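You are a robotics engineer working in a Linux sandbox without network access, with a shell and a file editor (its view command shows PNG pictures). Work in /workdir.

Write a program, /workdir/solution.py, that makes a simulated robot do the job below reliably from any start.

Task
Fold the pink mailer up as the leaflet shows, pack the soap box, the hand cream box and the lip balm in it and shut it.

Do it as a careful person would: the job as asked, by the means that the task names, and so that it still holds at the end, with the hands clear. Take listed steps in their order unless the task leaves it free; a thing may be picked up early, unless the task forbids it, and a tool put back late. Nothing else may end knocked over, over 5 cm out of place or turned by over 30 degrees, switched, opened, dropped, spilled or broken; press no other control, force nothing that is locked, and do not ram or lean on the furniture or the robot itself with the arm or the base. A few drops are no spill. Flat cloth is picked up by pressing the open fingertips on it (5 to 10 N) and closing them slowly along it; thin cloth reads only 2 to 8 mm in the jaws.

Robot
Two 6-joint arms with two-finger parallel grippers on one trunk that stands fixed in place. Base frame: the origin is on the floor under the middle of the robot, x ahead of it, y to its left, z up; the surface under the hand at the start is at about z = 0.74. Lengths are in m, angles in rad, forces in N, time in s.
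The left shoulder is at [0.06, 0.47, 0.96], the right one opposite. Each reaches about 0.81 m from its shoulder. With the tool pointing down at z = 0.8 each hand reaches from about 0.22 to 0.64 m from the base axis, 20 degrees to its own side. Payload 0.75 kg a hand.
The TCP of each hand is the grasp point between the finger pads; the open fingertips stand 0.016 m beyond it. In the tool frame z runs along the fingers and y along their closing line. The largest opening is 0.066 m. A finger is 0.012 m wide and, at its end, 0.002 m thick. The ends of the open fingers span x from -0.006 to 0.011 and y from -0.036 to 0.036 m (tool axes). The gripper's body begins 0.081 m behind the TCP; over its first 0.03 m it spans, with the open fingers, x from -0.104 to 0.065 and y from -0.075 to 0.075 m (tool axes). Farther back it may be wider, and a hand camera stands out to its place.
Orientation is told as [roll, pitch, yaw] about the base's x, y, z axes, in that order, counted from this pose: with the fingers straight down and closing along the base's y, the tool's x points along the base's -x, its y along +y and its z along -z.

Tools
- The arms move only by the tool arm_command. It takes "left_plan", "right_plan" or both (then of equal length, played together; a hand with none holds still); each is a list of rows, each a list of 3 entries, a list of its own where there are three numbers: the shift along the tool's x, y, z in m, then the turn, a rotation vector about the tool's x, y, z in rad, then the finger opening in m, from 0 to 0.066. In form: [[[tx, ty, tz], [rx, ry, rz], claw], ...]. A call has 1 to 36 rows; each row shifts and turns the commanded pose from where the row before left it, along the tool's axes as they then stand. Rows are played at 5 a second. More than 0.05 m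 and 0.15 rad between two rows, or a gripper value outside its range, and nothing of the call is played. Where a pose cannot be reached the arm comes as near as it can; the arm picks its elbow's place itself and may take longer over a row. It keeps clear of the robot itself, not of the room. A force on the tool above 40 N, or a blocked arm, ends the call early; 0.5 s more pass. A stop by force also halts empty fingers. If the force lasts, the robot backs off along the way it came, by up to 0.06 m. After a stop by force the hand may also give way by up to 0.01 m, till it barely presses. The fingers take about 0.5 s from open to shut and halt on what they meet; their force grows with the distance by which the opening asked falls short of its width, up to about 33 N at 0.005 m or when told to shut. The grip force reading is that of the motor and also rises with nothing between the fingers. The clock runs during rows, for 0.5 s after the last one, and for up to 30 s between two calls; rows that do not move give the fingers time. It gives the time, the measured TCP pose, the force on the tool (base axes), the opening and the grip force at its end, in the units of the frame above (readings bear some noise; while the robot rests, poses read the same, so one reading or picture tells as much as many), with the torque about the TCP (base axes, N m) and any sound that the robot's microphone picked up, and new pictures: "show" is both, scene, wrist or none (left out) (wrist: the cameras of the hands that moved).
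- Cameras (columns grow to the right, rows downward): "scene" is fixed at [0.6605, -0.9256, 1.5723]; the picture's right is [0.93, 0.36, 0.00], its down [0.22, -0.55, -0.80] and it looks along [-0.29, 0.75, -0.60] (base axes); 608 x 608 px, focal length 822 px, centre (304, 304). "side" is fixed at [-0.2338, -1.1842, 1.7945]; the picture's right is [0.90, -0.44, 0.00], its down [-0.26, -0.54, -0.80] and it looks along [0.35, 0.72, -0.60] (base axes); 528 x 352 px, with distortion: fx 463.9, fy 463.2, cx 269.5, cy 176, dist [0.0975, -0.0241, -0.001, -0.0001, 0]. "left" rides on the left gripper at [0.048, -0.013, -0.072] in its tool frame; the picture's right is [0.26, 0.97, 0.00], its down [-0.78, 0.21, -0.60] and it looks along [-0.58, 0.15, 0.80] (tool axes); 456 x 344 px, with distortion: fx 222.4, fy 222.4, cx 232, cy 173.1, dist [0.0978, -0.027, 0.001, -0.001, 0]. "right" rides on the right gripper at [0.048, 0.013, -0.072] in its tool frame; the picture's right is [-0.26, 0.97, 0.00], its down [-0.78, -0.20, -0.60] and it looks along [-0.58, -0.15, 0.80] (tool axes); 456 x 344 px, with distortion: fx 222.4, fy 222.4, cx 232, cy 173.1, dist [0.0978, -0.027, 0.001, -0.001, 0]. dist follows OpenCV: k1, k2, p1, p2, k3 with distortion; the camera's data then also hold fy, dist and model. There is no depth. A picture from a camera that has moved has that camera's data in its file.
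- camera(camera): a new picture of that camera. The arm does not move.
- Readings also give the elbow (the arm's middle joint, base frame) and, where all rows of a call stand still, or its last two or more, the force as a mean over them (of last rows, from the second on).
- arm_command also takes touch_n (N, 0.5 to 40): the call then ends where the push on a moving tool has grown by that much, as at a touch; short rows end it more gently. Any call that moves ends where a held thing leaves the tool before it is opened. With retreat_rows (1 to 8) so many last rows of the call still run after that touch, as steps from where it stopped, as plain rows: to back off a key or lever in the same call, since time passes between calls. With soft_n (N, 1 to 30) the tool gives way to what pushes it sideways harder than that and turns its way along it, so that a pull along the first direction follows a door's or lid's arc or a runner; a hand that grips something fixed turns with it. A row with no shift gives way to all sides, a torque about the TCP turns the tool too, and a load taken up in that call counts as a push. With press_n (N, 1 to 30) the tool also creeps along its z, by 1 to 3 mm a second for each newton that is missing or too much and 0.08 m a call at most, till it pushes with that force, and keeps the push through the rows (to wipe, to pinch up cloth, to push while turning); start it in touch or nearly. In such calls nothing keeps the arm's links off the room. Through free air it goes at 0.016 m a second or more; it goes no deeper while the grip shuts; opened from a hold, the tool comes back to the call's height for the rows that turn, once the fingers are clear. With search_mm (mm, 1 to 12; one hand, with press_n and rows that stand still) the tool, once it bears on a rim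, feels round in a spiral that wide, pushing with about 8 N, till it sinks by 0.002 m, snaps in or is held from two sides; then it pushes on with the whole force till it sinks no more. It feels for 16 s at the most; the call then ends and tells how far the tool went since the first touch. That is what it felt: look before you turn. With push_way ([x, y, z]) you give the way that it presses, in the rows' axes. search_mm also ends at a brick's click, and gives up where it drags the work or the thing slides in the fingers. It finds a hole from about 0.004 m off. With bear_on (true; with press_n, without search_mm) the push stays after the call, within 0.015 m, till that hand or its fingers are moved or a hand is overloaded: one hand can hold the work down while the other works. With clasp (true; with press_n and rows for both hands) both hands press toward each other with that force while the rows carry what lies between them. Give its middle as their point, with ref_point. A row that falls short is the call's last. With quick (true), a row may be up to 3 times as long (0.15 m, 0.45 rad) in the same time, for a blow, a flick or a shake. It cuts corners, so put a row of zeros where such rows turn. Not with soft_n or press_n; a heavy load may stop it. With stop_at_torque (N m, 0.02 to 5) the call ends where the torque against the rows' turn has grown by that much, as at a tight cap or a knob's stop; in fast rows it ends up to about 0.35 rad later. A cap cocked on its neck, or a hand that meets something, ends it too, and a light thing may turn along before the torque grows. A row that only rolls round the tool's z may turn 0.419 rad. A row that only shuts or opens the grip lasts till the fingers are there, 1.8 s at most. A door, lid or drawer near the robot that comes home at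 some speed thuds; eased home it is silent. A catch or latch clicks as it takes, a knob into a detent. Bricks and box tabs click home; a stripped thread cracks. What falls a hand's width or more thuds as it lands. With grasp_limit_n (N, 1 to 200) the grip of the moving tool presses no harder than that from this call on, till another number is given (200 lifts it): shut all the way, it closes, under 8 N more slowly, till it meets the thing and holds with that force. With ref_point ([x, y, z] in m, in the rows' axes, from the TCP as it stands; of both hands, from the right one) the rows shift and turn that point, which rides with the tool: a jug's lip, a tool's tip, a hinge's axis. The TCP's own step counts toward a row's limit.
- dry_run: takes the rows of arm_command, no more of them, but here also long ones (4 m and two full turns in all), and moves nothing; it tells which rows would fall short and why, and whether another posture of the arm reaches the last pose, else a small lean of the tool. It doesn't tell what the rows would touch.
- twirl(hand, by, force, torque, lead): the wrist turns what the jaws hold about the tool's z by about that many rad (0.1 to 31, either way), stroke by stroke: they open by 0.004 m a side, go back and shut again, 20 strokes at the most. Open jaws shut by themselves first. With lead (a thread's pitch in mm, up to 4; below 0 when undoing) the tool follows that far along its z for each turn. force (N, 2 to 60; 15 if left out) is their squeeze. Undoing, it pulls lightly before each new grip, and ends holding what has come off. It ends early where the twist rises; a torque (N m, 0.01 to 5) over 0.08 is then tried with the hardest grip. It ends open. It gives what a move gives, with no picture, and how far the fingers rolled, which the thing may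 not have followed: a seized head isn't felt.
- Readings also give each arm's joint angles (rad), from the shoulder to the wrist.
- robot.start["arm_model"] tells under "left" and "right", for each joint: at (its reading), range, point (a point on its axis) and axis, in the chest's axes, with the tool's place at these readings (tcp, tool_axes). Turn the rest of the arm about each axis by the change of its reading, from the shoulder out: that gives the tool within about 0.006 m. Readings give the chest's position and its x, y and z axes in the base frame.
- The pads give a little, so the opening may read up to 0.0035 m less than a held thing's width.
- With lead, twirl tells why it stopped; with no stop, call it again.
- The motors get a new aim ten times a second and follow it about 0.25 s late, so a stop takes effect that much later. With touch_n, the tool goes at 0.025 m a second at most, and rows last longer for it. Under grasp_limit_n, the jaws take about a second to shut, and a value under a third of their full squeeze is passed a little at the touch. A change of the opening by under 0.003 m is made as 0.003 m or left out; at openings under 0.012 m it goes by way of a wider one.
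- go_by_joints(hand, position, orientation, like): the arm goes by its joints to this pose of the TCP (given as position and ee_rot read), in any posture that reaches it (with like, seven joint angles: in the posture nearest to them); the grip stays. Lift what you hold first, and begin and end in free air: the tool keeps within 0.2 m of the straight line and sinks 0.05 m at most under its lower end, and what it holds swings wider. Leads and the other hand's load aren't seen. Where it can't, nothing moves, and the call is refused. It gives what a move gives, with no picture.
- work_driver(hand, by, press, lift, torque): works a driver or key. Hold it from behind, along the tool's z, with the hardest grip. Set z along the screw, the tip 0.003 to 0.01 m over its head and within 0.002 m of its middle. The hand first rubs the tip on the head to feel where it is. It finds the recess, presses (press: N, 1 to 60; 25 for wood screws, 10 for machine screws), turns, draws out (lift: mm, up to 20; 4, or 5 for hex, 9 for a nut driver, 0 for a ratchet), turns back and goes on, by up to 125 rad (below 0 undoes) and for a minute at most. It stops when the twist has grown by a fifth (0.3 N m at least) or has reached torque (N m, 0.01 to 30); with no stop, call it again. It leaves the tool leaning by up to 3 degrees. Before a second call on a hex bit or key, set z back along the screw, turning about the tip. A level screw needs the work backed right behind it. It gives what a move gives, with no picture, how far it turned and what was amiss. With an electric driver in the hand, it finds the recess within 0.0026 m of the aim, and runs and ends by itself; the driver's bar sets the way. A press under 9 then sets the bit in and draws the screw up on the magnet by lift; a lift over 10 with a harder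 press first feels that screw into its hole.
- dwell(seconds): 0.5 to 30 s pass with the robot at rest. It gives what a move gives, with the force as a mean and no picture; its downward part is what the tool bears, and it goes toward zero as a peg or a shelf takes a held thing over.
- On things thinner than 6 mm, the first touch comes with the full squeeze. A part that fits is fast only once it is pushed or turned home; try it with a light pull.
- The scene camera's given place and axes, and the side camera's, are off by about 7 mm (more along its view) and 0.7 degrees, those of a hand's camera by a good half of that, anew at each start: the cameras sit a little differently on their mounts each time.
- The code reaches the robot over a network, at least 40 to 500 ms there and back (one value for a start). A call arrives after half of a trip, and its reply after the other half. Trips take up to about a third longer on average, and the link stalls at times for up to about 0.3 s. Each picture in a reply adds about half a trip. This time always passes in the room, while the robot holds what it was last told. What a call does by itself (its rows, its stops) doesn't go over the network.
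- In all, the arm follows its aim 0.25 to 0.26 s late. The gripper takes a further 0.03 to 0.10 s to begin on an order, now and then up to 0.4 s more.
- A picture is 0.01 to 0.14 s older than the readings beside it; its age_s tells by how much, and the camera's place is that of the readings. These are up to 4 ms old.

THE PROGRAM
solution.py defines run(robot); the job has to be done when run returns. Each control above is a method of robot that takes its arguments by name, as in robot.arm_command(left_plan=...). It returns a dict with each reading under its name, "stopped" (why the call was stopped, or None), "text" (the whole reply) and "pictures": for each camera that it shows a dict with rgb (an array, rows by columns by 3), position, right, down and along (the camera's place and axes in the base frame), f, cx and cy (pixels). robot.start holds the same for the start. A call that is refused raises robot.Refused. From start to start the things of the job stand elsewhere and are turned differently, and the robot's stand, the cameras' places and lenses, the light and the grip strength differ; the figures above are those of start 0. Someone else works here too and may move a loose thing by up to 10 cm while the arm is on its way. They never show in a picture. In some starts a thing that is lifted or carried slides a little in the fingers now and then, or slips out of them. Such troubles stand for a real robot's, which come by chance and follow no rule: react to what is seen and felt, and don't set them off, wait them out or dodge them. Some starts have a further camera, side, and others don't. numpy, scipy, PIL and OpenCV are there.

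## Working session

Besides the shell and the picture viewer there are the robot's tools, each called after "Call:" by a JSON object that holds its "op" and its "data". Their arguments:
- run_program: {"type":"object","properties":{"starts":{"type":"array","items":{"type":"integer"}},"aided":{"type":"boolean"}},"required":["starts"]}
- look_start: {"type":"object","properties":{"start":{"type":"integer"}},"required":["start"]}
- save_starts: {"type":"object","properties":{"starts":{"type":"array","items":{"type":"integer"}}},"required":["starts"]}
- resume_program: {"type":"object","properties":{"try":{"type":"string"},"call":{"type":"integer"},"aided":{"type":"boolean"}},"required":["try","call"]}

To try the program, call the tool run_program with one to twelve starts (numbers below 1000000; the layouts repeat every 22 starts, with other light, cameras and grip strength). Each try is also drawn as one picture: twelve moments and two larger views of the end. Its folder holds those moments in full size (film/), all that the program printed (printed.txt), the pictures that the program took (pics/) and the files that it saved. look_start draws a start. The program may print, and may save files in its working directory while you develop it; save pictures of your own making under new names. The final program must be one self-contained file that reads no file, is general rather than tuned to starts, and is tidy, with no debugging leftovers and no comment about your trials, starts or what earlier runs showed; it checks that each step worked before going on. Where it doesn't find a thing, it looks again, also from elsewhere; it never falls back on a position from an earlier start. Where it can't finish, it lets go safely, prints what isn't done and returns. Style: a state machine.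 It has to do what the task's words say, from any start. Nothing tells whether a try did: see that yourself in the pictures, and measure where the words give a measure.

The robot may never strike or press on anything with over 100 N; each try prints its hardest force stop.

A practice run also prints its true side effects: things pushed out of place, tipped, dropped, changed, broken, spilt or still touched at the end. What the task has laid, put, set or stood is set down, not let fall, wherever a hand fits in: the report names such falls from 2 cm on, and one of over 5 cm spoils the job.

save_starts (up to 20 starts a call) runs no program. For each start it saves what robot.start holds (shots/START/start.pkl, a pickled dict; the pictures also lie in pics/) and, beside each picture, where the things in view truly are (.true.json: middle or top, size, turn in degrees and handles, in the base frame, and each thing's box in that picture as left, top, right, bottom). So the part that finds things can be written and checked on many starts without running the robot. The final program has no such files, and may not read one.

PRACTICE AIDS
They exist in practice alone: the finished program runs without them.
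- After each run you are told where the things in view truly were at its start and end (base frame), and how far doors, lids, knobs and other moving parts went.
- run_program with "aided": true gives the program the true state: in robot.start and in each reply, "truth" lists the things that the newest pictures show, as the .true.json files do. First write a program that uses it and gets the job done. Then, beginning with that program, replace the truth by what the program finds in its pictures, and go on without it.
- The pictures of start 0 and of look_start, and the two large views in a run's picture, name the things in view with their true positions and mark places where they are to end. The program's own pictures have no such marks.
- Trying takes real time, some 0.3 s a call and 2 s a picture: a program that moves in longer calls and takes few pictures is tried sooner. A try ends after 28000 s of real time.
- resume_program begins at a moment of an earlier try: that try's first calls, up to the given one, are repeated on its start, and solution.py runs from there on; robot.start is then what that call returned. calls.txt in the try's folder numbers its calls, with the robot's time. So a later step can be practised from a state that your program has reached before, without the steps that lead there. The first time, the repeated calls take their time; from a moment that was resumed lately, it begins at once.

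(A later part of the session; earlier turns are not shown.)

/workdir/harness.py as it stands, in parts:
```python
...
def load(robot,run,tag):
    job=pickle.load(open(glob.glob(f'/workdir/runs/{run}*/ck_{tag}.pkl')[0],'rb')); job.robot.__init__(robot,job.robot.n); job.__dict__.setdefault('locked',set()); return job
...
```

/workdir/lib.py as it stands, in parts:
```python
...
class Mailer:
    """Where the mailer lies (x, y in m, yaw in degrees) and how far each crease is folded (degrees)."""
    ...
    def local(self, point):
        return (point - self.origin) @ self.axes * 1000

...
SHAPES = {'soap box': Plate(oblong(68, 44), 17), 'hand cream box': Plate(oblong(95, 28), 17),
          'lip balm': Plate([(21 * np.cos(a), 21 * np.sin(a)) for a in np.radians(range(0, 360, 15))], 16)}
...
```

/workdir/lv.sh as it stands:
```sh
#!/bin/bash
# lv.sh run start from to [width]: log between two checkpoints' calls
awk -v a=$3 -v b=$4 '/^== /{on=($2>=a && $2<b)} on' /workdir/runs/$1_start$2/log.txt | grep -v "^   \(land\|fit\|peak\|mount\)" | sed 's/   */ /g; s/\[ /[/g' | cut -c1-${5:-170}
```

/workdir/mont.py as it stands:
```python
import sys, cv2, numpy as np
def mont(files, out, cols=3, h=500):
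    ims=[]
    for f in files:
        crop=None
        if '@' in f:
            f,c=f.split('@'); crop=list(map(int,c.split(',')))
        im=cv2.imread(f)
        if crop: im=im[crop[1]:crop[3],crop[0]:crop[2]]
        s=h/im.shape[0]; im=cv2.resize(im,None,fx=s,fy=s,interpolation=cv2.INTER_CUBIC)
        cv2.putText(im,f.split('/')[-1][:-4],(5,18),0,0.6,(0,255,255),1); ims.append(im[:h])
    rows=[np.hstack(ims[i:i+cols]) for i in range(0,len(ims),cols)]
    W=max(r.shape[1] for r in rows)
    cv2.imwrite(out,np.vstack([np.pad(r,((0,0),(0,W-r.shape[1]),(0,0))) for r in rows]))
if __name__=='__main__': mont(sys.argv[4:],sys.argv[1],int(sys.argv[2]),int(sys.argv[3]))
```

Call:
{"op": "run_program", "data": {"starts": [13,18,0,3,5,6,20,21], "aided": true}}

```text
start 13: the program ran to its end; ended at 1260 s after 733 calls; force stops 0; side effects: none; picture: runs/081_start13/film.png
truly, at the start (base frame, m): pink mailer middle [0.379, 0.022, 0.741], turned -60.0 degrees; soap box middle [0.562, -0.22, 0.748], turned -130.0 degrees; pink mailer inside top [0.382, 0.024, 0.743], turned -60.0 degrees; hand cream box middle [0.468, -0.358, 0.748], turned -145.0 degrees; lip balm middle [0.529, 0.377, 0.748], turned 86.0 degrees; caddy handle middle [0.375, -0.405, 0.812], turned 180.0 degrees; pink mailer left outer wall middle [0.314, 0.135, 0.741], turned to -0.0 degrees (shut 90.0, open 0.0); pink mailer left wall top middle [0.297, 0.165, 0.741], turned to 0.0 degrees (shut 90.0, open 0.0); pink mailer right inner wall middle [0.478, -0.151, 0.741], turned to 0.0 degrees (shut 90.0, open 0.0); pink mailer left back ear middle [0.394, 0.169, 0.741], turned to 0.0 degrees (shut 90.0, open 0.0); pink mailer left front ear middle [0.244, 0.083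, 0.741], turned to -0.0 degrees (shut 90.0, open 0.0); pink mailer right wall top middle [0.461, -0.121, 0.741], turned to 0.0 degrees (shut 90.0, open 0.0); pink mailer right front ear middle [0.363, -0.125, 0.741], turned to -0.0 degrees (shut 90.0, open 0.0); pink mailer left inner wall middle [0.28, 0.195, 0.741], turned to 0.0 degrees (shut 90.0, open 0.0); pink mailer right outer wall middle [0.444, -0.091, 0.741], turned to -0.0 degrees (shut 90.0, open 0.0); pink mailer back wall middle [0.455, 0.066, 0.741], turned to -0.0 degrees (shut 90.0, open 0.0)
truly, at the end (base frame, m): caddy handle middle [0.375, -0.405, 0.812], turned 180.0 degrees; pink mailer left wall top middle [0.41, 0.1, 0.805], turned to 89.4 degrees (shut 90.0, open 0.0); pink mailer right wall top middle [0.397, -0.09, 0.804], turned to 94.9 degrees (shut 90.0, open 0.0); purple cap middle [0.345, -0.485, 0.754], turned 180.0 degrees; orange bottle middle [0.455, -0.465, 0.782], turned -90.0 degrees; pink mailer left outer wall middle [0.41, 0.103, 0.773], turned to 89.6 degrees (shut 90.0, open 0.0); pink mailer left lid wing middle [0.41, 0.092, 0.779], turned to 89.0 degrees (shut 90.0, open 0.0); pink mailer right outer wall middle [0.397, -0.093, 0.773], turned to 89.6 degrees (shut 90.0, open 0.0); pink mailer left inner wall middle [0.41, 0.096, 0.774], turned to 90.0 degrees (shut 90.0, open 0.0); pink mailer right lid wing middle [0.399, -0.083, 0.779], turned to 88.4 degrees (shut 90.0, open 0.0); pink mailer right inner wall middle [0.398, -0.086, 0.773], turned to 85.1 degrees (shut 90.0, open 0.0); green cap middle [0.345, -0.555, 0.754], turned 180.0 degrees; purple bottle middle [0.455, -0.54, 0.782], turned -90.0 degrees; pink mailer lid middle [0.404, 0.005, 0.802],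 turned to 91.5 degrees (shut 90.0, open 0.0); pink mailer front wall middle [0.347, 0.009, 0.773], turned to 89.4 degrees (shut 90.0, open 0.0); pink mailer tuck flap middle [0.35, 0.009, 0.772], turned to 88.1 degrees (shut 90.0, open 0.0)
truly, parts that move: pink mailer left outer wall turns from 90 (shut) to 0 (open) degrees: -0 at the start, -3.8 to 90.4 on the way, 89.6 at the end; pink mailer left wall top turns from 90 (shut) to 0 (open) degrees: 0 at the start, 0 to 98.6 on the way, 89.4 at the end; pink mailer right inner wall turns from 90 (shut) to 0 (open) degrees: 0 at the start, -0.4 to 106.9 on the way, 85.1 at the end; pink mailer left back ear turns from 90 (shut) to 0 (open) degrees: 0 at the start, -9.5 to 136.1 on the way, 89.5 at the end; pink mailer left front ear turns from 90 (shut) to 0 (open) degrees: -0 at the start, -27.6 to 148.7 on the way, 89.5 at the end; pink mailer right wall top turns from 90 (shut) to 0 (open) degrees: 0 at the start, -0.4 to 98.7 on the way, 94.9 at the end; pink mailer right front ear turns from 90 (shut) to 0 (open) degrees: -0 at the start, -27.6 to 147.8 on the way, 89.5 at the end; pink mailer left inner wall turns from 90 (shut) to 0 (open) degrees: 0 at the start, 0 to 106.5 on the way, 90 at the end

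start 18: the program ran to its end; ended at 1528 s after 868 calls; force stops 0; side effects: none; picture: runs/081_start18/film.png
truly, at the start (base frame, m): pink mailer middle [0.243, -0.075, 0.741], turned -98.0 degrees; soap box middle [0.47, -0.339, 0.748], turned -57.0 degrees; pink mailer inside top [0.247, -0.075, 0.743], turned -98.0 degrees; hand cream box middle [0.363, -0.316, 0.748], turned 87.0 degrees; lip balm middle [0.424, 0.204, 0.748], turned -38.0 degrees; caddy handle middle [0.325, -0.455, 0.812], turned -180.0 degrees; pink mailer left back ear middle [0.345, 0.033, 0.741], turned to 0.0 degrees (shut 90.0, open 0.0); orange bottle middle [0.405, -0.515, 0.782], turned -90.0 degrees; pink mailer left lid wing middle [0.431, 0.012, 0.741], turned to 0.0 degrees (shut 90.0, open 0.0); pink mailer left outer wall middle [0.26, 0.054, 0.741], turned to -0.0 degrees (shut 90.0, open 0.0); pink mailer left wall top middle [0.265, 0.089, 0.741], turned to 0.0 degrees (shut 90.0, open 0.0); pink mailer back wall middle [0.331, -0.086, 0.741], turned to -0.0 degrees (shut 90.0, open 0.0); pink mailer left inner wall middle [0.27, 0.123, 0.741], turned to 0.0 degrees (shut 90.0, open 0.0); pink mailer right lid wing middle [0.402, -0.207, 0.741], turned to 0.0 degrees (shut 90.0, open 0.0); pink mailer lid middle [0.416, -0.098, 0.741], turned to -0.0 degrees (shut 90.0, open 0.0); pink mailer left front ear middle [0.173, 0.055, 0.741], turned to -0.0 degrees (shut 90.0, open 0.0)
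truly, at the end (base frame, m): caddy handle middle [0.325, -0.455, 0.812], turned -180.0 degrees; pink mailer left wall top middle [0.406, 0.121, 0.804], turned to 92.8 degrees (shut 90.0, open 0.0); pink mailer left outer wall middle [0.406, 0.124, 0.773], turned to 89.6 degrees (shut 90.0, open 0.0); pink mailer left lid wing middle [0.407, 0.113, 0.779], turned to 89.0 degrees (shut 90.0, open 0.0); pink mailer left inner wall middle [0.406, 0.117, 0.773], turned to 86.6 degrees (shut 90.0, open 0.0); pink mailer right wall top middle [0.398, -0.07, 0.804], turned to 94.9 degrees (shut 90.0, open 0.0); orange bottle middle [0.405, -0.515, 0.782], turned -90.0 degrees; pink mailer right outer wall middle [0.398, -0.073, 0.773], turned to 89.6 degrees (shut 90.0, open 0.0); purple cap middle [0.295, -0.535, 0.754], turned -180.0 degrees; pink mailer right lid wing middle [0.4, -0.062, 0.779], turned to 88.2 degrees (shut 90.0, open 0.0); pink mailer right inner wall middle [0.398, -0.066, 0.773], turned to 85.2 degrees (shut 90.0, open 0.0); pink mailer lid middle [0.403, 0.025, 0.802], turned to 91.5 degrees (shut 90.0, open 0.0); pink mailer front wall middle [0.345, 0.028, 0.773], turned to 89.4 degrees (shut 90.0, open 0.0); pink mailer tuck flap middle [0.348, 0.028, 0.772], turned to 88.1 degrees (shut 90.0, open 0.0); purple bottle middle [0.405, -0.59, 0.782], turned -90.0 degrees; pink mailer back wall middle [0.458, 0.023, 0.773], turned to 90.9 degrees (shut 90.0, open 0.0)
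truly, parts that move: pink mailer left back ear turns from 90 (shut) to 0 (open) degrees: 0 at the start, -6.2 to 137.3 on the way, 89.5 at the end; pink mailer left lid wing turns from 90 (shut) to 0 (open) degrees: 0 at the start, -2.1 to 89.4 on the way, 89 at the end; pink mailer left outer wall turns from 90 (shut) to 0 (open) degrees: -0 at the start, -1.1 to 90.4 on the way, 89.6 at the end; pink mailer left wall top turns from 90 (shut) to 0 (open) degrees: 0 at the start, -0.2 to 97.9 on the way, 92.8 at the end; pink mailer back wall turns from 90 (shut) to 0 (open) degrees: -0 at the start, -0 to 112.3 on the way, 90.9 at the end; pink mailer left inner wall turns from 90 (shut) to 0 (open) degrees: 0 at the start, 0 to 111 on the way, 86.6 at the end; pink mailer right lid wing turns from 90 (shut) to 0 (open) degrees: 0 at the start, 0 to 90.7 on the way, 88.2 at the end; pink mailer lid turns from 90 (shut) to 0 (open) degrees: -0 at the start, -16.4 to 91.5 on the way, 91.5 at the end
pack the hand cream box: the hand cream box is not where it was

start 0: the program ran to its end; ended at 1544 s after 783 calls; force stops 1, the hardest at 42 N; side effects: none; picture: runs/081_start0/film.png
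truly, at the start (base frame, m): pink mailer middle [0.309, 0.004, 0.741], turned -107.0 degrees; soap box middle [0.355, -0.298, 0.748], turned 45.0 degrees; pink mailer inside top [0.313, 0.003, 0.743], turned -107.0 degrees; hand cream box middle [0.53, -0.214, 0.748], turned -170.0 degrees; lip balm middle [0.414, 0.313, 0.748], turned 162.0 degrees; pink mailer left outer wall middle [0.347, 0.128, 0.741], turned to -0.0 degrees (shut 90.0, open 0.0); pink mailer left wall top middle [0.357, 0.162, 0.741], turned to 0.0 degrees (shut 90.0, open 0.0); pink mailer left front ear middle [0.261, 0.144, 0.741], turned to -0.0 degrees (shut 90.0, open 0.0); pink mailer left inner wall middle [0.367, 0.194, 0.741], turned to 0.0 degrees (shut 90.0, open 0.0); pink mailer left back ear middle [0.427, 0.094, 0.741], turned to 0.0 degrees (shut 90.0, open 0.0); pink mailer front wall middle [0.225, 0.029, 0.741], turned to 0.0 degrees (shut 90.0, open 0.0); pink mailer right back ear middle [0.357, -0.136, 0.741], turned to 0.0 degrees (shut 90.0, open 0.0); pink mailer right wall top middle [0.261, -0.154, 0.741], turned to 0.0 degrees (shut 90.0, open 0.0); pink mailer right outer wall middle [0.272, -0.121, 0.741], turned to -0.0 degrees (shut 90.0, open 0.0); pink mailer back wall middle [0.394, -0.022, 0.741], turned to -0.0 degrees (shut 90.0, open 0.0); pink mailer right inner wall middle [0.252, -0.187, 0.741], turned to 0.0 degrees (shut 90.0, open 0.0)
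truly, at the end (base frame, m): caddy handle middle [0.325, -0.455, 0.812], turned 180.0 degrees; pink mailer left wall top middle [0.402, 0.127, 0.805], turned to 89.2 degrees (shut 90.0, open 0.0); pink mailer left outer wall middle [0.402, 0.13, 0.773], turned to 89.6 degrees (shut 90.0, open 0.0); pink mailer left lid wing middle [0.403, 0.119, 0.779], turned to 89.0 degrees (shut 90.0, open 0.0); pink mailer left inner wall middle [0.401, 0.123, 0.774], turned to 90.2 degrees (shut 90.0, open 0.0); pink mailer right wall top middle [0.396, -0.063, 0.804], turned to 94.9 degrees (shut 90.0, open 0.0); orange bottle middle [0.405, -0.515, 0.782], turned -90.0 degrees; pink mailer right outer wall middle [0.396, -0.067, 0.773], turned to 89.6 degrees (shut 90.0, open 0.0); purple cap middle [0.295, -0.535, 0.754], turned 180.0 degrees; pink mailer right lid wing middle [0.397, -0.056, 0.779], turned to 88.6 degrees (shut 90.0, open 0.0); pink mailer right inner wall middle [0.396, -0.06, 0.773], turned to 84.8 degrees (shut 90.0, open 0.0); pink mailer lid middle [0.399, 0.032, 0.802], turned to 91.5 degrees (shut 90.0, open 0.0); pink mailer front wall middle [0.342, 0.033, 0.773], turned to 89.4 degrees (shut 90.0, open 0.0); pink mailer tuck flap middle [0.345, 0.033, 0.772], turned to 88.1 degrees (shut 90.0, open 0.0); purple bottle middle [0.405, -0.59, 0.782], turned -90.0 degrees; pink mailer back wall middle [0.455, 0.03, 0.773], turned to 90.9 degrees (shut 90.0, open 0.0)
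truly, parts that move: pink mailer left outer wall turns from 90 (shut) to 0 (open) degrees: -0 at the start, -3.1 to 90.4 on the way, 89.6 at the end; pink mailer left wall top turns from 90 (shut) to 0 (open) degrees: 0 at the start, -0.2 to 99.2 on the way, 89.2 at the end; pink mailer left front ear turns from 90 (shut) to 0 (open) degrees: -0 at the start, -25.7 to 148.7 on the way, 89.5 at the end; pink mailer left inner wall turns from 90 (shut) to 0 (open) degrees: 0 at the start, 0 to 107.8 on the way, 90.2 at the end; pink mailer left back ear turns from 90 (shut) to 0 (open) degrees: 0 at the start, -9.8 to 139.2 on the way, 89.5 at the end; pink mailer front wall turns from 90 (shut) to 0 (open) degrees: 0 at the start, 0 to 147.2 on the way, 89.4 at the end; pink mailer right back ear turns from 90 (shut) to 0 (open) degrees: 0 at the start, -1.1 to 137.6 on the way, 89.5 at the end; pink mailer right wall top turns from 90 (shut) to 0 (open) degrees: 0 at the start, 0 to 99.5 on the way, 94.9 at the end
fold the left ears: stopped in row 1 (left hand): the force on the tool passed its limit at 42 N (the readings are from after the stop); the commanded pose is now the measured one
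pack the soap box: an item slipped out of the fingers

start 3: the program ran to its end; ended at 1290 s after 747 calls; force stops 0; side effects: none; picture: runs/081_start3/film.png
truly, at the start (base frame, m): pink mailer middle [0.351, -0.08, 0.741], turned -59.0 degrees; soap box middle [0.307, -0.333, 0.748], turned 51.0 degrees; pink mailer inside top [0.354, -0.078, 0.743], turned -59.0 degrees; hand cream box middle [0.65, -0.157, 0.748], turned 40.0 degrees; lip balm middle [0.495, 0.374, 0.748], turned 134.0 degrees; caddy handle middle [0.375, -0.405, 0.812], turned 180.0 degrees; pink mailer right front ear middle [0.338, -0.228, 0.741], turned to -0.0 degrees (shut 90.0, open 0.0); pink mailer right outer wall middle [0.418, -0.192, 0.741], turned to -0.0 degrees (shut 90.0, open 0.0); pink mailer right wall top middle [0.435, -0.222, 0.741], turned to 0.0 degrees (shut 90.0, open 0.0); pink mailer right inner wall middle [0.453, -0.251, 0.741], turned to 0.0 degrees (shut 90.0, open 0.0); pink mailer front wall middle [0.276, -0.125, 0.741], turned to 0.0 degrees (shut 90.0, open 0.0); pink mailer right back ear middle [0.487, -0.139, 0.741], turned to 0.0 degrees (shut 90.0, open 0.0); pink mailer left back ear middle [0.364, 0.067, 0.741], turned to 0.0 degrees (shut 90.0, open 0.0); pink mailer left wall top middle [0.266, 0.061, 0.741], turned to 0.0 degrees (shut 90.0, open 0.0); pink mailer left inner wall middle [0.249, 0.091, 0.741], turned to 0.0 degrees (shut 90.0, open 0.0); pink mailer left outer wall middle [0.284, 0.031, 0.741], turned to -0.0 degrees (shut 90.0, open 0.0)
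truly, at the end (base frame, m): pink mailer left wall top middle [0.351, -0.155, 0.805], turned to 90.4 degrees (shut 90.0, open 0.0); caddy handle middle [0.375, -0.405, 0.812], turned 180.0 degrees; pink mailer left lid wing middle [0.358, -0.156, 0.779], turned to 87.9 degrees (shut 90.0, open 0.0); pink mailer lid middle [0.441, -0.186, 0.802], turned to 91.5 degrees (shut 90.0, open 0.0); pink mailer left outer wall middle [0.348, -0.154, 0.773], turned to 89.6 degrees (shut 90.0, open 0.0); pink mailer left inner wall middle [0.354, -0.156, 0.773], turned to 90.0 degrees (shut 90.0, open 0.0); pink mailer front wall middle [0.422, -0.24, 0.773], turned to 89.4 degrees (shut 90.0, open 0.0); pink mailer tuck flap middle [0.423, -0.237, 0.772], turned to 88.1 degrees (shut 90.0, open 0.0); pink mailer back wall middle [0.459, -0.134, 0.773], turned to 90.9 degrees (shut 90.0, open 0.0); pink mailer right wall top middle [0.531, -0.218, 0.805], turned to 85.9 degrees (shut 90.0, open 0.0); pink mailer right lid wing middle [0.524, -0.215, 0.779], turned to 89.0 degrees (shut 90.0, open 0.0); pink mailer right inner wall middle [0.527, -0.217, 0.774], turned to 93.5 degrees (shut 90.0, open 0.0); pink mailer right outer wall middle [0.534, -0.219, 0.773], turned to 89.6 degrees (shut 90.0, open 0.0); orange bottle middle [0.455, -0.465, 0.782], turned -90.0 degrees; purple cap middle [0.345, -0.485, 0.754], turned 180.0 degrees; purple bottle middle [0.455, -0.54, 0.782], turned -90.0 degrees
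truly, parts that move: pink mailer right front ear turns from 90 (shut) to 0 (open) degrees: -0 at the start, -27.8 to 147.6 on the way, 89.5 at the end; pink mailer right outer wall turns from 90 (shut) to 0 (open) degrees: -0 at the start, -0 to 90.4 on the way, 89.6 at the end; pink mailer right wall top turns from 90 (shut) to 0 (open) degrees: 0 at the start, -0.9 to 95 on the way, 85.9 at the end; pink mailer right inner wall turns from 90 (shut) to 0 (open) degrees: 0 at the start, -0.1 to 107.4 on the way, 93.5 at the end; pink mailer front wall turns from 90 (shut) to 0 (open) degrees: 0 at the start, 0 to 148.2 on the way, 89.4 at the end; pink mailer right back ear turns from 90 (shut) to 0 (open) degrees: 0 at the start, -5.5 to 130.5 on the way, 89.5 at the end; pink mailer left back ear turns from 90 (shut) to 0 (open) degrees: 0 at the start, -6.7 to 132.2 on the way, 89.5 at the end; pink mailer left wall top turns from 90 (shut) to 0 (open) degrees: 0 at the start, 0 to 94.7 on the way, 90.4 at the end
shut the lid: the mailer is not seen where it was
fold the lid's wings in: a hand cannot get there

start 5: the program ran to its end; ended at 1314 s after 764 calls; force stops 0; side effects: none; picture: runs/081_start5/film.png
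truly, at the start (base frame, m): pink mailer middle [0.299, -0.036, 0.741], turned -77.0 degrees; soap box middle [0.362, -0.336, 0.748], turned 6.0 degrees; pink mailer inside top [0.303, -0.035, 0.743], turned -77.0 degrees; hand cream box middle [0.602, -0.33, 0.748], turned 137.0 degrees; lip balm middle [0.326, 0.419, 0.748], turned -86.0 degrees; caddy handle middle [0.325, -0.455, 0.812], turned 180.0 degrees; pink mailer right inner wall middle [0.345, -0.23, 0.741], turned to 0.0 degrees (shut 90.0, open 0.0); pink mailer left back ear middle [0.355, 0.101, 0.741], turned to 0.0 degrees (shut 90.0, open 0.0); pink mailer right wall top middle [0.337, -0.196, 0.741], turned to 0.0 degrees (shut 90.0, open 0.0); pink mailer left outer wall middle [0.269, 0.09, 0.741], turned to -0.0 degrees (shut 90.0, open 0.0); pink mailer left lid wing middle [0.443, 0.112, 0.741], turned to 0.0 degrees (shut 90.0, open 0.0); pink mailer back wall middle [0.384, -0.016, 0.741], turned to -0.0 degrees (shut 90.0, open 0.0); pink mailer left wall top middle [0.261, 0.124, 0.741], turned to 0.0 degrees (shut 90.0, open 0.0); pink mailer right outer wall middle [0.329, -0.163, 0.741], turned to -0.0 degrees (shut 90.0, open 0.0); pink mailer right back ear middle [0.411, -0.133, 0.741], turned to 0.0 degrees (shut 90.0, open 0.0); pink mailer left inner wall middle [0.253, 0.158, 0.741], turned to 0.0 degrees (shut 90.0, open 0.0)
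truly, at the end (base frame, m): caddy handle middle [0.325, -0.455, 0.812], turned 180.0 degrees; pink mailer left wall top middle [0.414, 0.118, 0.804], turned to 93.8 degrees (shut 90.0, open 0.0); pink mailer left outer wall middle [0.414, 0.122, 0.773], turned to 89.6 degrees (shut 90.0, open 0.0); pink mailer left lid wing middle [0.415, 0.11, 0.779], turned to 89.0 degrees (shut 90.0, open 0.0); pink mailer left inner wall middle [0.414, 0.114, 0.773], turned to 85.5 degrees (shut 90.0, open 0.0); pink mailer right wall top middle [0.404, -0.072, 0.804], turned to 94.2 degrees (shut 90.0, open 0.0); orange bottle middle [0.405, -0.515, 0.782], turned -90.0 degrees; pink mailer right outer wall middle [0.404, -0.075, 0.773], turned to 89.6 degrees (shut 90.0, open 0.0); pink mailer right lid wing middle [0.405, -0.064, 0.779], turned to 88.5 degrees (shut 90.0, open 0.0); pink mailer right inner wall middle [0.404, -0.068, 0.773], turned to 85.6 degrees (shut 90.0, open 0.0); purple cap middle [0.295, -0.535, 0.754], turned 180.0 degrees; pink mailer lid middle [0.41, 0.023, 0.802], turned to 91.5 degrees (shut 90.0, open 0.0); pink mailer front wall middle [0.352, 0.026, 0.773], turned to 89.4 degrees (shut 90.0, open 0.0); pink mailer tuck flap middle [0.355, 0.026, 0.772], turned to 88.1 degrees (shut 90.0, open 0.0); purple bottle middle [0.405, -0.59, 0.782], turned -90.0 degrees; pink mailer back wall middle [0.465, 0.02, 0.773], turned to 90.9 degrees (shut 90.0, open 0.0)
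truly, parts that move: pink mailer right inner wall turns from 90 (shut) to 0 (open) degrees: 0 at the start, -0.1 to 107.5 on the way, 85.6 at the end; pink mailer left back ear turns from 90 (shut) to 0 (open) degrees: 0 at the start, -9.9 to 126.2 on the way, 89.5 at the end; pink mailer right wall top turns from 90 (shut) to 0 (open) degrees: 0 at the start, -0.1 to 95.4 on the way, 94.2 at the end; pink mailer left outer wall turns from 90 (shut) to 0 (open) degrees: -0 at the start, -4.6 to 90.4 on the way, 89.6 at the end; pink mailer left lid wing turns from 90 (shut) to 0 (open) degrees: 0 at the start, -0.5 to 89.7 on the way, 89 at the end; pink mailer back wall turns from 90 (shut) to 0 (open) degrees: -0 at the start, -0 to 120.3 on the way, 90.9 at the end; pink mailer left wall top turns from 90 (shut) to 0 (open) degrees: 0 at the start, 0 to 98.8 on the way, 93.8 at the end; pink mailer right outer wall turns from 90 (shut) to 0 (open) degrees: -0 at the start, -0 to 90.4 on the way, 89.6 at the end

start 6: the program ran to its end; ended at 1676 s after 809 calls; force stops 0; side effects: none; picture: runs/081_start6/film.png
truly, at the start (base frame, m): pink mailer middle [0.313, -0.018, 0.741], turned -63.0 degrees; soap box middle [0.573, -0.217, 0.748], turned 169.0 degrees; pink mailer inside top [0.317, -0.016, 0.743], turned -63.0 degrees; hand cream box middle [0.445, -0.362, 0.748], turned 71.0 degrees; lip balm middle [0.419, 0.311, 0.748], turned 117.0 degrees; pink mailer right inner wall middle [0.403, -0.195, 0.741], turned to 0.0 degrees (shut 90.0, open 0.0); pink mailer right wall top middle [0.388, -0.165, 0.741], turned to 0.0 degrees (shut 90.0, open 0.0); pink mailer left back ear middle [0.336, 0.128, 0.741], turned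 to 0.0 degrees (shut 90.0, open 0.0); pink mailer right outer wall middle [0.372, -0.134, 0.741], turned to -0.0 degrees (shut 90.0, open 0.0); caddy handle middle [0.375, -0.405, 0.812], turned 180.0 degrees; pink mailer right front ear middle [0.29, -0.164, 0.741], turned to -0.0 degrees (shut 90.0, open 0.0); pink mailer back wall middle [0.392, 0.022, 0.741], turned to -0.0 degrees (shut 90.0, open 0.0); pink mailer left outer wall middle [0.254, 0.098, 0.741], turned to -0.0 degrees (shut 90.0, open 0.0); pink mailer left lid wing middle [0.419, 0.16, 0.741], turned to 0.0 degrees (shut 90.0, open 0.0); pink mailer left wall top middle [0.239, 0.129, 0.741], turned to 0.0 degrees (shut 90.0, open 0.0); pink mailer lid middle [0.469, 0.061, 0.741], turned to -0.0 degrees (shut 90.0, open 0.0)
truly, at the end (base frame, m): caddy handle middle [0.375, -0.405, 0.812], turned 180.0 degrees; pink mailer left wall top middle [0.413, 0.117, 0.804], turned to 92.6 degrees (shut 90.0, open 0.0); pink mailer left outer wall middle [0.413, 0.12, 0.773], turned to 89.6 degrees (shut 90.0, open 0.0); purple cap middle [0.345, -0.485, 0.754], turned 180.0 degrees; pink mailer left lid wing middle [0.414, 0.109, 0.779], turned to 89.0 degrees (shut 90.0, open 0.0); pink mailer left inner wall middle [0.413, 0.113, 0.773], turned to 86.8 degrees (shut 90.0, open 0.0); orange bottle middle [0.455, -0.465, 0.782], turned -90.0 degrees; pink mailer right wall top middle [0.404, -0.073, 0.804], turned to 94.9 degrees (shut 90.0, open 0.0); pink mailer right outer wall middle [0.404, -0.077, 0.773], turned to 89.6 degrees (shut 90.0, open 0.0); pink mailer right lid wing middle [0.406, -0.066, 0.779], turned to 88.4 degrees (shut 90.0, open 0.0); pink mailer right inner wall middle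 [0.404, -0.07, 0.773], turned to 85.0 degrees (shut 90.0, open 0.0); pink mailer lid middle [0.409, 0.022, 0.802], turned to 91.5 degrees (shut 90.0, open 0.0); green cap middle [0.345, -0.555, 0.754], turned 180.0 degrees; purple bottle middle [0.455, -0.54, 0.782], turned -90.0 degrees; pink mailer front wall middle [0.352, 0.024, 0.773], turned to 89.4 degrees (shut 90.0, open 0.0); pink mailer tuck flap middle [0.355, 0.024, 0.772], turned to 88.1 degrees (shut 90.0, open 0.0)
truly, parts that move: pink mailer right inner wall turns from 90 (shut) to 0 (open) degrees: 0 at the start, -0.3 to 107.4 on the way, 85 at the end; pink mailer right wall top turns from 90 (shut) to 0 (open) degrees: 0 at the start, 0 to 95 on the way, 94.9 at the end; pink mailer left back ear turns from 90 (shut) to 0 (open) degrees: 0 at the start, -10.1 to 121.1 on the way, 89.5 at the end; pink mailer right outer wall turns from 90 (shut) to 0 (open) degrees: -0 at the start, -0 to 90.4 on the way, 89.6 at the end; pink mailer right front ear turns from 90 (shut) to 0 (open) degrees: -0 at the start, -12.6 to 146 on the way, 89.5 at the end; pink mailer back wall turns from 90 (shut) to 0 (open) degrees: -0 at the start, -0 to 125.5 on the way, 90.9 at the end; pink mailer left outer wall turns from 90 (shut) to 0 (open) degrees: -0 at the start, -2.6 to 90.4 on the way, 89.6 at the end; pink mailer left lid wing turns from 90 (shut) to 0 (open) degrees: 0 at the start, -0.6 to 90.3 on the way, 89 at the end
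pack the lip balm: the fingers missed the lip balm

start 20: the program ran to its end; ended at 1520 s after 811 calls; force stops 0; side effects: none; picture: runs/081_start20/film.png
truly, at the start (base frame, m): pink mailer middle [0.285, -0.093, 0.741], turned -100.0 degrees; soap box middle [0.394, -0.422, 0.748], turned -130.0 degrees; pink mailer inside top [0.288, -0.094, 0.743], turned -100.0 degrees; hand cream box middle [0.483, -0.278, 0.748], turned 51.0 degrees; lip balm middle [0.267, 0.373, 0.748], turned 112.0 degrees; pink mailer left wall top middle [0.312, 0.069, 0.741], turned to 0.0 degrees (shut 90.0, open 0.0); pink mailer left outer wall middle [0.306, 0.035, 0.741], turned to -0.0 degrees (shut 90.0, open 0.0); pink mailer left back ear middle [0.39, 0.01, 0.741], turned to 0.0 degrees (shut 90.0, open 0.0); pink mailer left inner wall middle [0.318, 0.103, 0.741], turned to 0.0 degrees (shut 90.0, open 0.0); caddy handle middle [0.325, -0.455, 0.812], turned 180.0 degrees; pink mailer left front ear middle [0.219, 0.039, 0.741], turned to -0.0 degrees (shut 90.0, open 0.0); pink mailer left lid wing middle [0.475, -0.014, 0.741], turned to 0.0 degrees (shut 90.0, open 0.0); pink mailer back wall middle [0.371, -0.108, 0.741], turned to -0.0 degrees (shut 90.0, open 0.0); pink mailer front wall middle [0.198, -0.079, 0.741], turned to 0.0 degrees (shut 90.0, open 0.0); pink mailer lid middle [0.457, -0.122, 0.741], turned to -0.0 degrees (shut 90.0, open 0.0); orange bottle middle [0.405, -0.515, 0.782], turned -90.0 degrees
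truly, at the end (base frame, m): caddy handle middle [0.325, -0.455, 0.812], turned 180.0 degrees; pink mailer left wall top middle [0.405, 0.126, 0.804], turned to 92.7 degrees (shut 90.0, open 0.0); pink mailer left outer wall middle [0.405, 0.129, 0.773], turned to 89.6 degrees (shut 90.0, open 0.0); pink mailer left lid wing middle [0.406, 0.118, 0.779], turned to 89.0 degrees (shut 90.0, open 0.0); pink mailer left inner wall middle [0.405, 0.122, 0.773], turned to 86.6 degrees (shut 90.0, open 0.0); pink mailer right wall top middle [0.397, -0.064, 0.804], turned to 94.9 degrees (shut 90.0, open 0.0); orange bottle middle [0.405, -0.515, 0.782], turned -90.0 degrees; pink mailer right outer wall middle [0.397, -0.068, 0.773], turned to 89.6 degrees (shut 90.0, open 0.0); pink mailer right lid wing middle [0.399, -0.057, 0.779], turned to 88.2 degrees (shut 90.0, open 0.0); purple cap middle [0.295, -0.535, 0.754], turned 180.0 degrees; pink mailer right inner wall middle [0.398, -0.061, 0.773], turned to 85.2 degrees (shut 90.0, open 0.0); pink mailer lid middle [0.402, 0.031, 0.802], turned to 91.5 degrees (shut 90.0, open 0.0); pink mailer front wall middle [0.344, 0.033, 0.773], turned to 89.4 degrees (shut 90.0, open 0.0); pink mailer tuck flap middle [0.347, 0.033, 0.772], turned to 88.1 degrees (shut 90.0, open 0.0); purple bottle middle [0.405, -0.59, 0.782], turned -90.0 degrees; pink mailer back wall middle [0.457, 0.029, 0.773], turned to 90.9 degrees (shut 90.0, open 0.0)
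truly, parts that move: pink mailer left wall top turns from 90 (shut) to 0 (open) degrees: 0 at the start, 0 to 96.2 on the way, 92.7 at the end; pink mailer left outer wall turns from 90 (shut) to 0 (open) degrees: -0 at the start, -3.3 to 90.4 on the way, 89.6 at the end; pink mailer left back ear turns from 90 (shut) to 0 (open) degrees: 0 at the start, -10.9 to 123.5 on the way, 89.5 at the end; pink mailer left inner wall turns from 90 (shut) to 0 (open) degrees: 0 at the start, 0 to 106.1 on the way, 86.6 at the end; pink mailer left front ear turns from 90 (shut) to 0 (open) degrees: -0 at the start, -31 to 146.7 on the way, 89.5 at the end; pink mailer left lid wing turns from 90 (shut) to 0 (open) degrees: 0 at the start, 0 to 90.5 on the way, 89 at the end; pink mailer back wall turns from 90 (shut) to 0 (open) degrees: -0 at the start, -0 to 115.8 on the way, 90.9 at the end; pink mailer front wall turns from 90 (shut) to 0 (open) degrees: 0 at the start, 0 to 149.2 on the way, 89.4 at the end
pack the lip balm: an item slipped out of the fingers

start 21: the program ran to its end; ended at 1765 s after 826 calls; force stops 0; side effects: none; picture: runs/081_start21/film.png
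truly, at the start (base frame, m): pink mailer middle [0.305, 0.031, 0.741], turned -100.0 degrees; soap box middle [0.481, -0.411, 0.748], turned 33.0 degrees; pink mailer inside top [0.309, 0.03, 0.743], turned -100.0 degrees; hand cream box middle [0.417, -0.241, 0.748], turned -13.0 degrees; lip balm middle [0.532, 0.189, 0.748], turned -153.0 degrees; caddy handle middle [0.325, -0.455, 0.812], turned 180.0 degrees; pink mailer right inner wall middle [0.27, -0.165, 0.741], turned to 0.0 degrees (shut 90.0, open 0.0); orange bottle middle [0.405, -0.515, 0.782], turned -90.0 degrees; pink mailer right back ear middle [0.369, -0.102, 0.741], turned to 0.0 degrees (shut 90.0, open 0.0); pink mailer right wall top middle [0.276, -0.131, 0.741], turned to 0.0 degrees (shut 90.0, open 0.0); pink mailer front wall middle [0.218, 0.046, 0.741], turned to 0.0 degrees (shut 90.0, open 0.0); pink mailer right lid wing middle [0.457, -0.108, 0.741], turned to 0.0 degrees (shut 90.0, open 0.0); pink mailer left front ear middle [0.241, 0.164, 0.741], turned to -0.0 degrees (shut 90.0, open 0.0); pink mailer left outer wall middle [0.328, 0.159, 0.741], turned to -0.0 degrees (shut 90.0, open 0.0); pink mailer right outer wall middle [0.282, -0.097, 0.741], turned to -0.0 degrees (shut 90.0, open 0.0); pink mailer left wall top middle [0.334, 0.193, 0.741], turned to 0.0 degrees (shut 90.0, open 0.0)
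truly, at the end (base frame, m): caddy handle middle [0.325, -0.455, 0.812], turned 180.0 degrees; pink mailer left wall top middle [0.403, 0.116, 0.804], turned to 93.6 degrees (shut 90.0, open 0.0); pink mailer left outer wall middle [0.403, 0.119, 0.773], turned to 89.6 degrees (shut 90.0, open 0.0); pink mailer left lid wing middle [0.404, 0.108, 0.779], turned to 89.0 degrees (shut 90.0, open 0.0); pink mailer left inner wall middle [0.403, 0.112, 0.773], turned to 85.7 degrees (shut 90.0, open 0.0); pink mailer right wall top middle [0.406, -0.075, 0.804], turned to 95.0 degrees (shut 90.0, open 0.0); orange bottle middle [0.405, -0.515, 0.782], turned -90.0 degrees; pink mailer right outer wall middle [0.406, -0.078, 0.773], turned to 89.6 degrees (shut 90.0, open 0.0); pink mailer right lid wing middle [0.407, -0.067, 0.779], turned to 88.1 degrees (shut 90.0, open 0.0); pink mailer right inner wall middle [0.406, -0.071, 0.773], turned to 85.2 degrees (shut 90.0, open 0.0); purple cap middle [0.295, -0.535, 0.754], turned 180.0 degrees; pink mailer lid middle [0.405, 0.02, 0.802], turned to 91.5 degrees (shut 90.0, open 0.0); pink mailer front wall middle [0.347, 0.02, 0.773], turned to 89.5 degrees (shut 90.0, open 0.0); pink mailer tuck flap middle [0.35, 0.02, 0.772], turned to 88.1 degrees (shut 90.0, open 0.0); purple bottle middle [0.405, -0.59, 0.782], turned -90.0 degrees; green cap middle [0.295, -0.605, 0.754], turned 180.0 degrees
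truly, parts that move: pink mailer right inner wall turns from 90 (shut) to 0 (open) degrees: 0 at the start, -0.2 to 107.4 on the way, 85.2 at the end; pink mailer right back ear turns from 90 (shut) to 0 (open) degrees: 0 at the start, -1.2 to 136.2 on the way, 89.5 at the end; pink mailer right wall top turns from 90 (shut) to 0 (open) degrees: 0 at the start, -0.1 to 99.3 on the way, 95 at the end; pink mailer front wall turns from 90 (shut) to 0 (open) degrees: 0 at the start, 0 to 145.3 on the way, 89.5 at the end; pink mailer right lid wing turns from 90 (shut) to 0 (open) degrees: 0 at the start, 0 to 90.7 on the way, 88.1 at the end; pink mailer left front ear turns from 90 (shut) to 0 (open) degrees: -0 at the start, -20.5 to 146.9 on the way, 89.5 at the end; pink mailer left outer wall turns from 90 (shut) to 0 (open) degrees: -0 at the start, -5.5 to 90.4 on the way, 89.6 at the end; pink mailer right outer wall turns from 90 (shut) to 0 (open) degrees: -0 at the start, -0 to 90.4 on the way, 89.6 at the end
```

```bash
cd /workdir; cp -r src src_081
python sm.py 081; cat > inbox.py <<'E'
import sys,pickle,glob; sys.path.insert(0,'/workdir')
from lib import *
np.set_printoptions(precision=0,suppress=True)
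for d in sorted(glob.glob(f'runs/{sys.argv[1]}_*')):
    got={}
    for f in sorted(glob.glob(d+'/views_*.pkl'),key=lambda f:-int(f.split('_')[-1][:-4]))[:9]:
        _,m,T=pickle.load(open(f,'rb')); t=T.get('pink mailer')
        if t: m=Mailer(*t['centre'][:2],t['yaw']+90)
        for n in SHAPES:
            if n in T and n not in got: got[n]=f"{n[:4]}@{f.split('_')[-1][:-4]} {m.local(np.array(T[n]['centre']))} y{(T[n]['yaw']-m.yaw+90)%180-90:.0f} t{T[n].get('tilt',0):.0f}"
        if len(got)==3: break
    print(d[5:],' | '.join(got.get(n,'?') for n in SHAPES))
E
python inbox.py 081
```

```text
081_start0 earL@241['STOP stopped in row 1 (left hand): the force on ', 'MISHAP stopped in row 1 (left hand): the force o'] earL@274#1 soap@558['MISHAP an item slipped out of the fingers'] soap@589#1 shut@733 | END done
081_start13 flapR@314 flapR@339#1 flapR@365#2 shut@681 | END done
081_start18 flapR@350 flapR@375#1 wallL@425 wallL@513#1 cream@687['MISHAP the hand cream box is not where it was'] cream@699#1 shut@817 | END done
081_start20 front@207 front@252#1 balm@642['MISHAP an item slipped out of the fingers', 'thud'] balm@670#1 shut@760 | END done
081_start21 front@200 front@246#1 flapR@406 flapR@434#1 shut@744 wings@790#1 shut@796#1 | END done
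081_start3 flapR@326 flapR@352#1 shut@682['MISHAP the mailer is not seen where it was'] wings@731#1 wings@737#2['MISHAP a hand cannot get there'] wings@746#3 | HALT
081_start5 flapR@335 flapR@363#1 flapR@392#2 shut@716 | END done
081_start6 wing@69 wing@97#1 flapR@383 flapR@411#1 balm@663['MISHAP the fingers missed the lip balm'] balm@680#1 shut@764 | END done
081_start0 soap@780 [  4. -51.  12.] y2 t0 | hand@780 [ 5. -9. 12.] y3 t0 | lip @780 [ 1. 43. 11.] y-35 t0
081_start13 soap@730 [  7. -51.  12.] y7 t0 | hand@730 [  4. -12.  11.] y6 t0 | lip @730 [ 3. 43. 11.] y86 t0
081_start18 soap@865 [  4. -50.  12.] y3 t0 | hand@865 [ 2. -7. 12.] y3 t0 | lip @865 [ 6. 44. 11.] y-40 t0
081_start20 soap@808 [ 10. -55.  12.] y8 t0 | hand@808 [ 3. -9. 12.] y2 t0 | lip @808 [ 3. 42. 11.] y54 t0
081_start21 soap@790 [  8. -48.  11.] y3 t0 | hand@790 [  6. -10.  11.] y4 t0 | lip @790 [ 6. 43. 11.] y28 t0
081_start3 soap@729 [  4.   5. 153.] y-16 t60 | hand@729 [ 10.  22. 121.] y-16 t60 | lip @729 [ 8. 41. 91.] y-40 t60
081_start5 soap@761 [ 10. -52.  11.] y6 t0 | hand@761 [  3. -14.  11.] y9 t0 | lip @761 [ 4. 44. 11.] y53 t0
081_start6 soap@806 [ 12. -50.  12.] y6 t0 | hand@806 [ 6. -8. 12.] y4 t0 | lip @806 [ 5. 44. 11.] y-57 t0
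```

```bash
cd /workdir && ./lv.sh 081 3 640 750 170; echo; ./lv.sh 081 21 744 830 170; python mont.py v/a.png 3 380 $(ls runs/081_start3/seen_{69,70,71,72}*_{scene,left}.jpg 2>/dev/null| sort | head -6)
```

```text
== 682 shut the lid (0) t=1142
 #686 SEEN 0.398 0.019 1 share 1.10 n 781 err 0 1 -0|
 borne 22 [-0.2 -0.2 0.4] [1.4 1.2 23. ]
 #695 SEEN 0.399 0.019 0 share 1.06 n 951 err 1 -1 -1| lid 37/40
#698 pinched l tip [-40.9 39.6 186.6] lag [-1.6 2.4 -4. ] F [-1.8 1.4 1.7] gap 2.2
#699 tuck l tip [-55.9 39.5 117.2] lag [-3.6 2.4 -5. ] F [-5.2 2.2 1.9] gap 2.4
 #707 SEEN 0.400 0.019 -1 share 0.98 n 908 err 0 -1 -1| tuck 50/47
#716 tuck in l tip [-53.5 28.8 70.6] lag [5.3 -3.1 13.8] F [-1.3 0. -1.6] gap 43.5
 #718 T: ([0.4, 0.02, 0.741], -1, 0) R.top 95, R.lid wing 88, R.outer 90, R.inner 85, R.front ear 90, tuck flap 97, lid 81, front 90, L.top 90, L.lid wing 89, L.inner 89,
#720 lid l tip [-6.8 32.5 63.4] lag [0.9 0.7 0.2] F [1.8 -2.6 14.5] gap 65.9
 #729 SEEN 0.347 -0.022 -2 share 0.09 n 116 err -61 142 -83| lid 88/92 tuck 90/88
MISHAP the mailer is not seen where it was
== 731 fold the lid's wings in (1) t=1264
 #737 SEEN 0.440 -0.186 70 share 0.88 n 1072 err -1 1 -1| lid 80/92 L.wing 90/88 R.wing 55/89
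== 737 fold the lid's wings in (2) t=1270
 #738 ! left hand out of reach, approached as far as the arm can: row 4 (row 4: the arm would meet the other arm; short by 0.005 m and 0.035 rad)
MISHAP a hand cannot get there
 #746 SEEN 0.441 -0.188 70 share 0.96 n 1219 lid 86/92 R.wing 72/89
== 746 fold the lid's wings in (3) t=1288
HALT
 #747 T: None L.top 90, L.lid wing 88, lid 92, L.outer 90, L.inner 90, front 89, tuck flap 88, back 91, R.top 86, R.lid wing 89, R.inner 94, R.outer 90

== 744 shut the lid (0) t=1542
 #748 SEEN 0.408 0.023 1 share 0.89 n 601 err 4 2 -1|
 borne 22 [0.1 1.7 1. ] [3. 2.3 25.3]
 #756 SEEN 0.409 0.024 1 share 0.86 n 743 err 5 1 -1| lid 35/39
#759 pinched l tip [-40.5 42.2 185.1] lag [-0.6 -0.2 -0.9] F [-2.5 1.7 0.9] gap 1.8
#760 tuck l tip [-55. 42.9 114.1] lag [-5.9 -0.9 -3.9] F [-2. 0.7 2.1] gap 1.8
 #768 SEEN 0.409 0.023 1 share 0.93 n 796 err 5 1 -0| lid 42/44 tuck 53/49 R.inner 90/85
#777 tuck in l tip [-52.5 30.7 69.7] lag [2.7 -5. 12.9] F [-0.3 -0.5 -1.4] gap 45.0
 #779 T: ([0.405, 0.022, 0.741], 1, 0) R.top 95, R.lid wing 88, R.outer 90, R.inner 85, tuck flap 98, R.front ear 90, lid 79, L.lid wing 89, L.top 94, front 90, L.inner 8
#781 lid l tip [-5. 33.4 62.6] lag [-0. 0.4 -0.5] F [0.3 0.3 16.8] gap 66.0
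 #790 SEEN 0.409 0.023 0 share 0.79 n 839 err 4 1 -1| lid 85/92 tuck 91/88
== 790 fold the lid's wings in (1) t=1668
 #796 SEEN 0.409 0.023 0 share 0.95 n 1090 lid 84/92 L.wing 90/89
== 796 shut the lid (1) t=1677
 #800 SEEN 0.409 0.024 0 share 0.92 n 704 err 4 2 -1| lid 84/92
 borne 22 [-0.2 1.3 0.2] [2.8 2.8 26.6]
 #810 SEEN 0.409 0.023 0 share 0.93 n 817 err 5 2 -1| lid 84/92 R.top 90/95
#814 lid l tip [-14.1 31.6 63.1] lag [0.5 -0.6 0.4] F [5.1 -4.4 9. ] gap 66.0
 #823 SEEN 0.408 0.022 0 share 0.87 n 1028 err 4 2 -1| lid 88/92 tuck 87/88
END done
 #826 T: None L.top 94, L.outer 90, L.lid wing 89, L.inner 86, R.top 95, R.outer 90, R.lid wing 88, R.inner 85, lid 92, front 90, tuck flap 88
```

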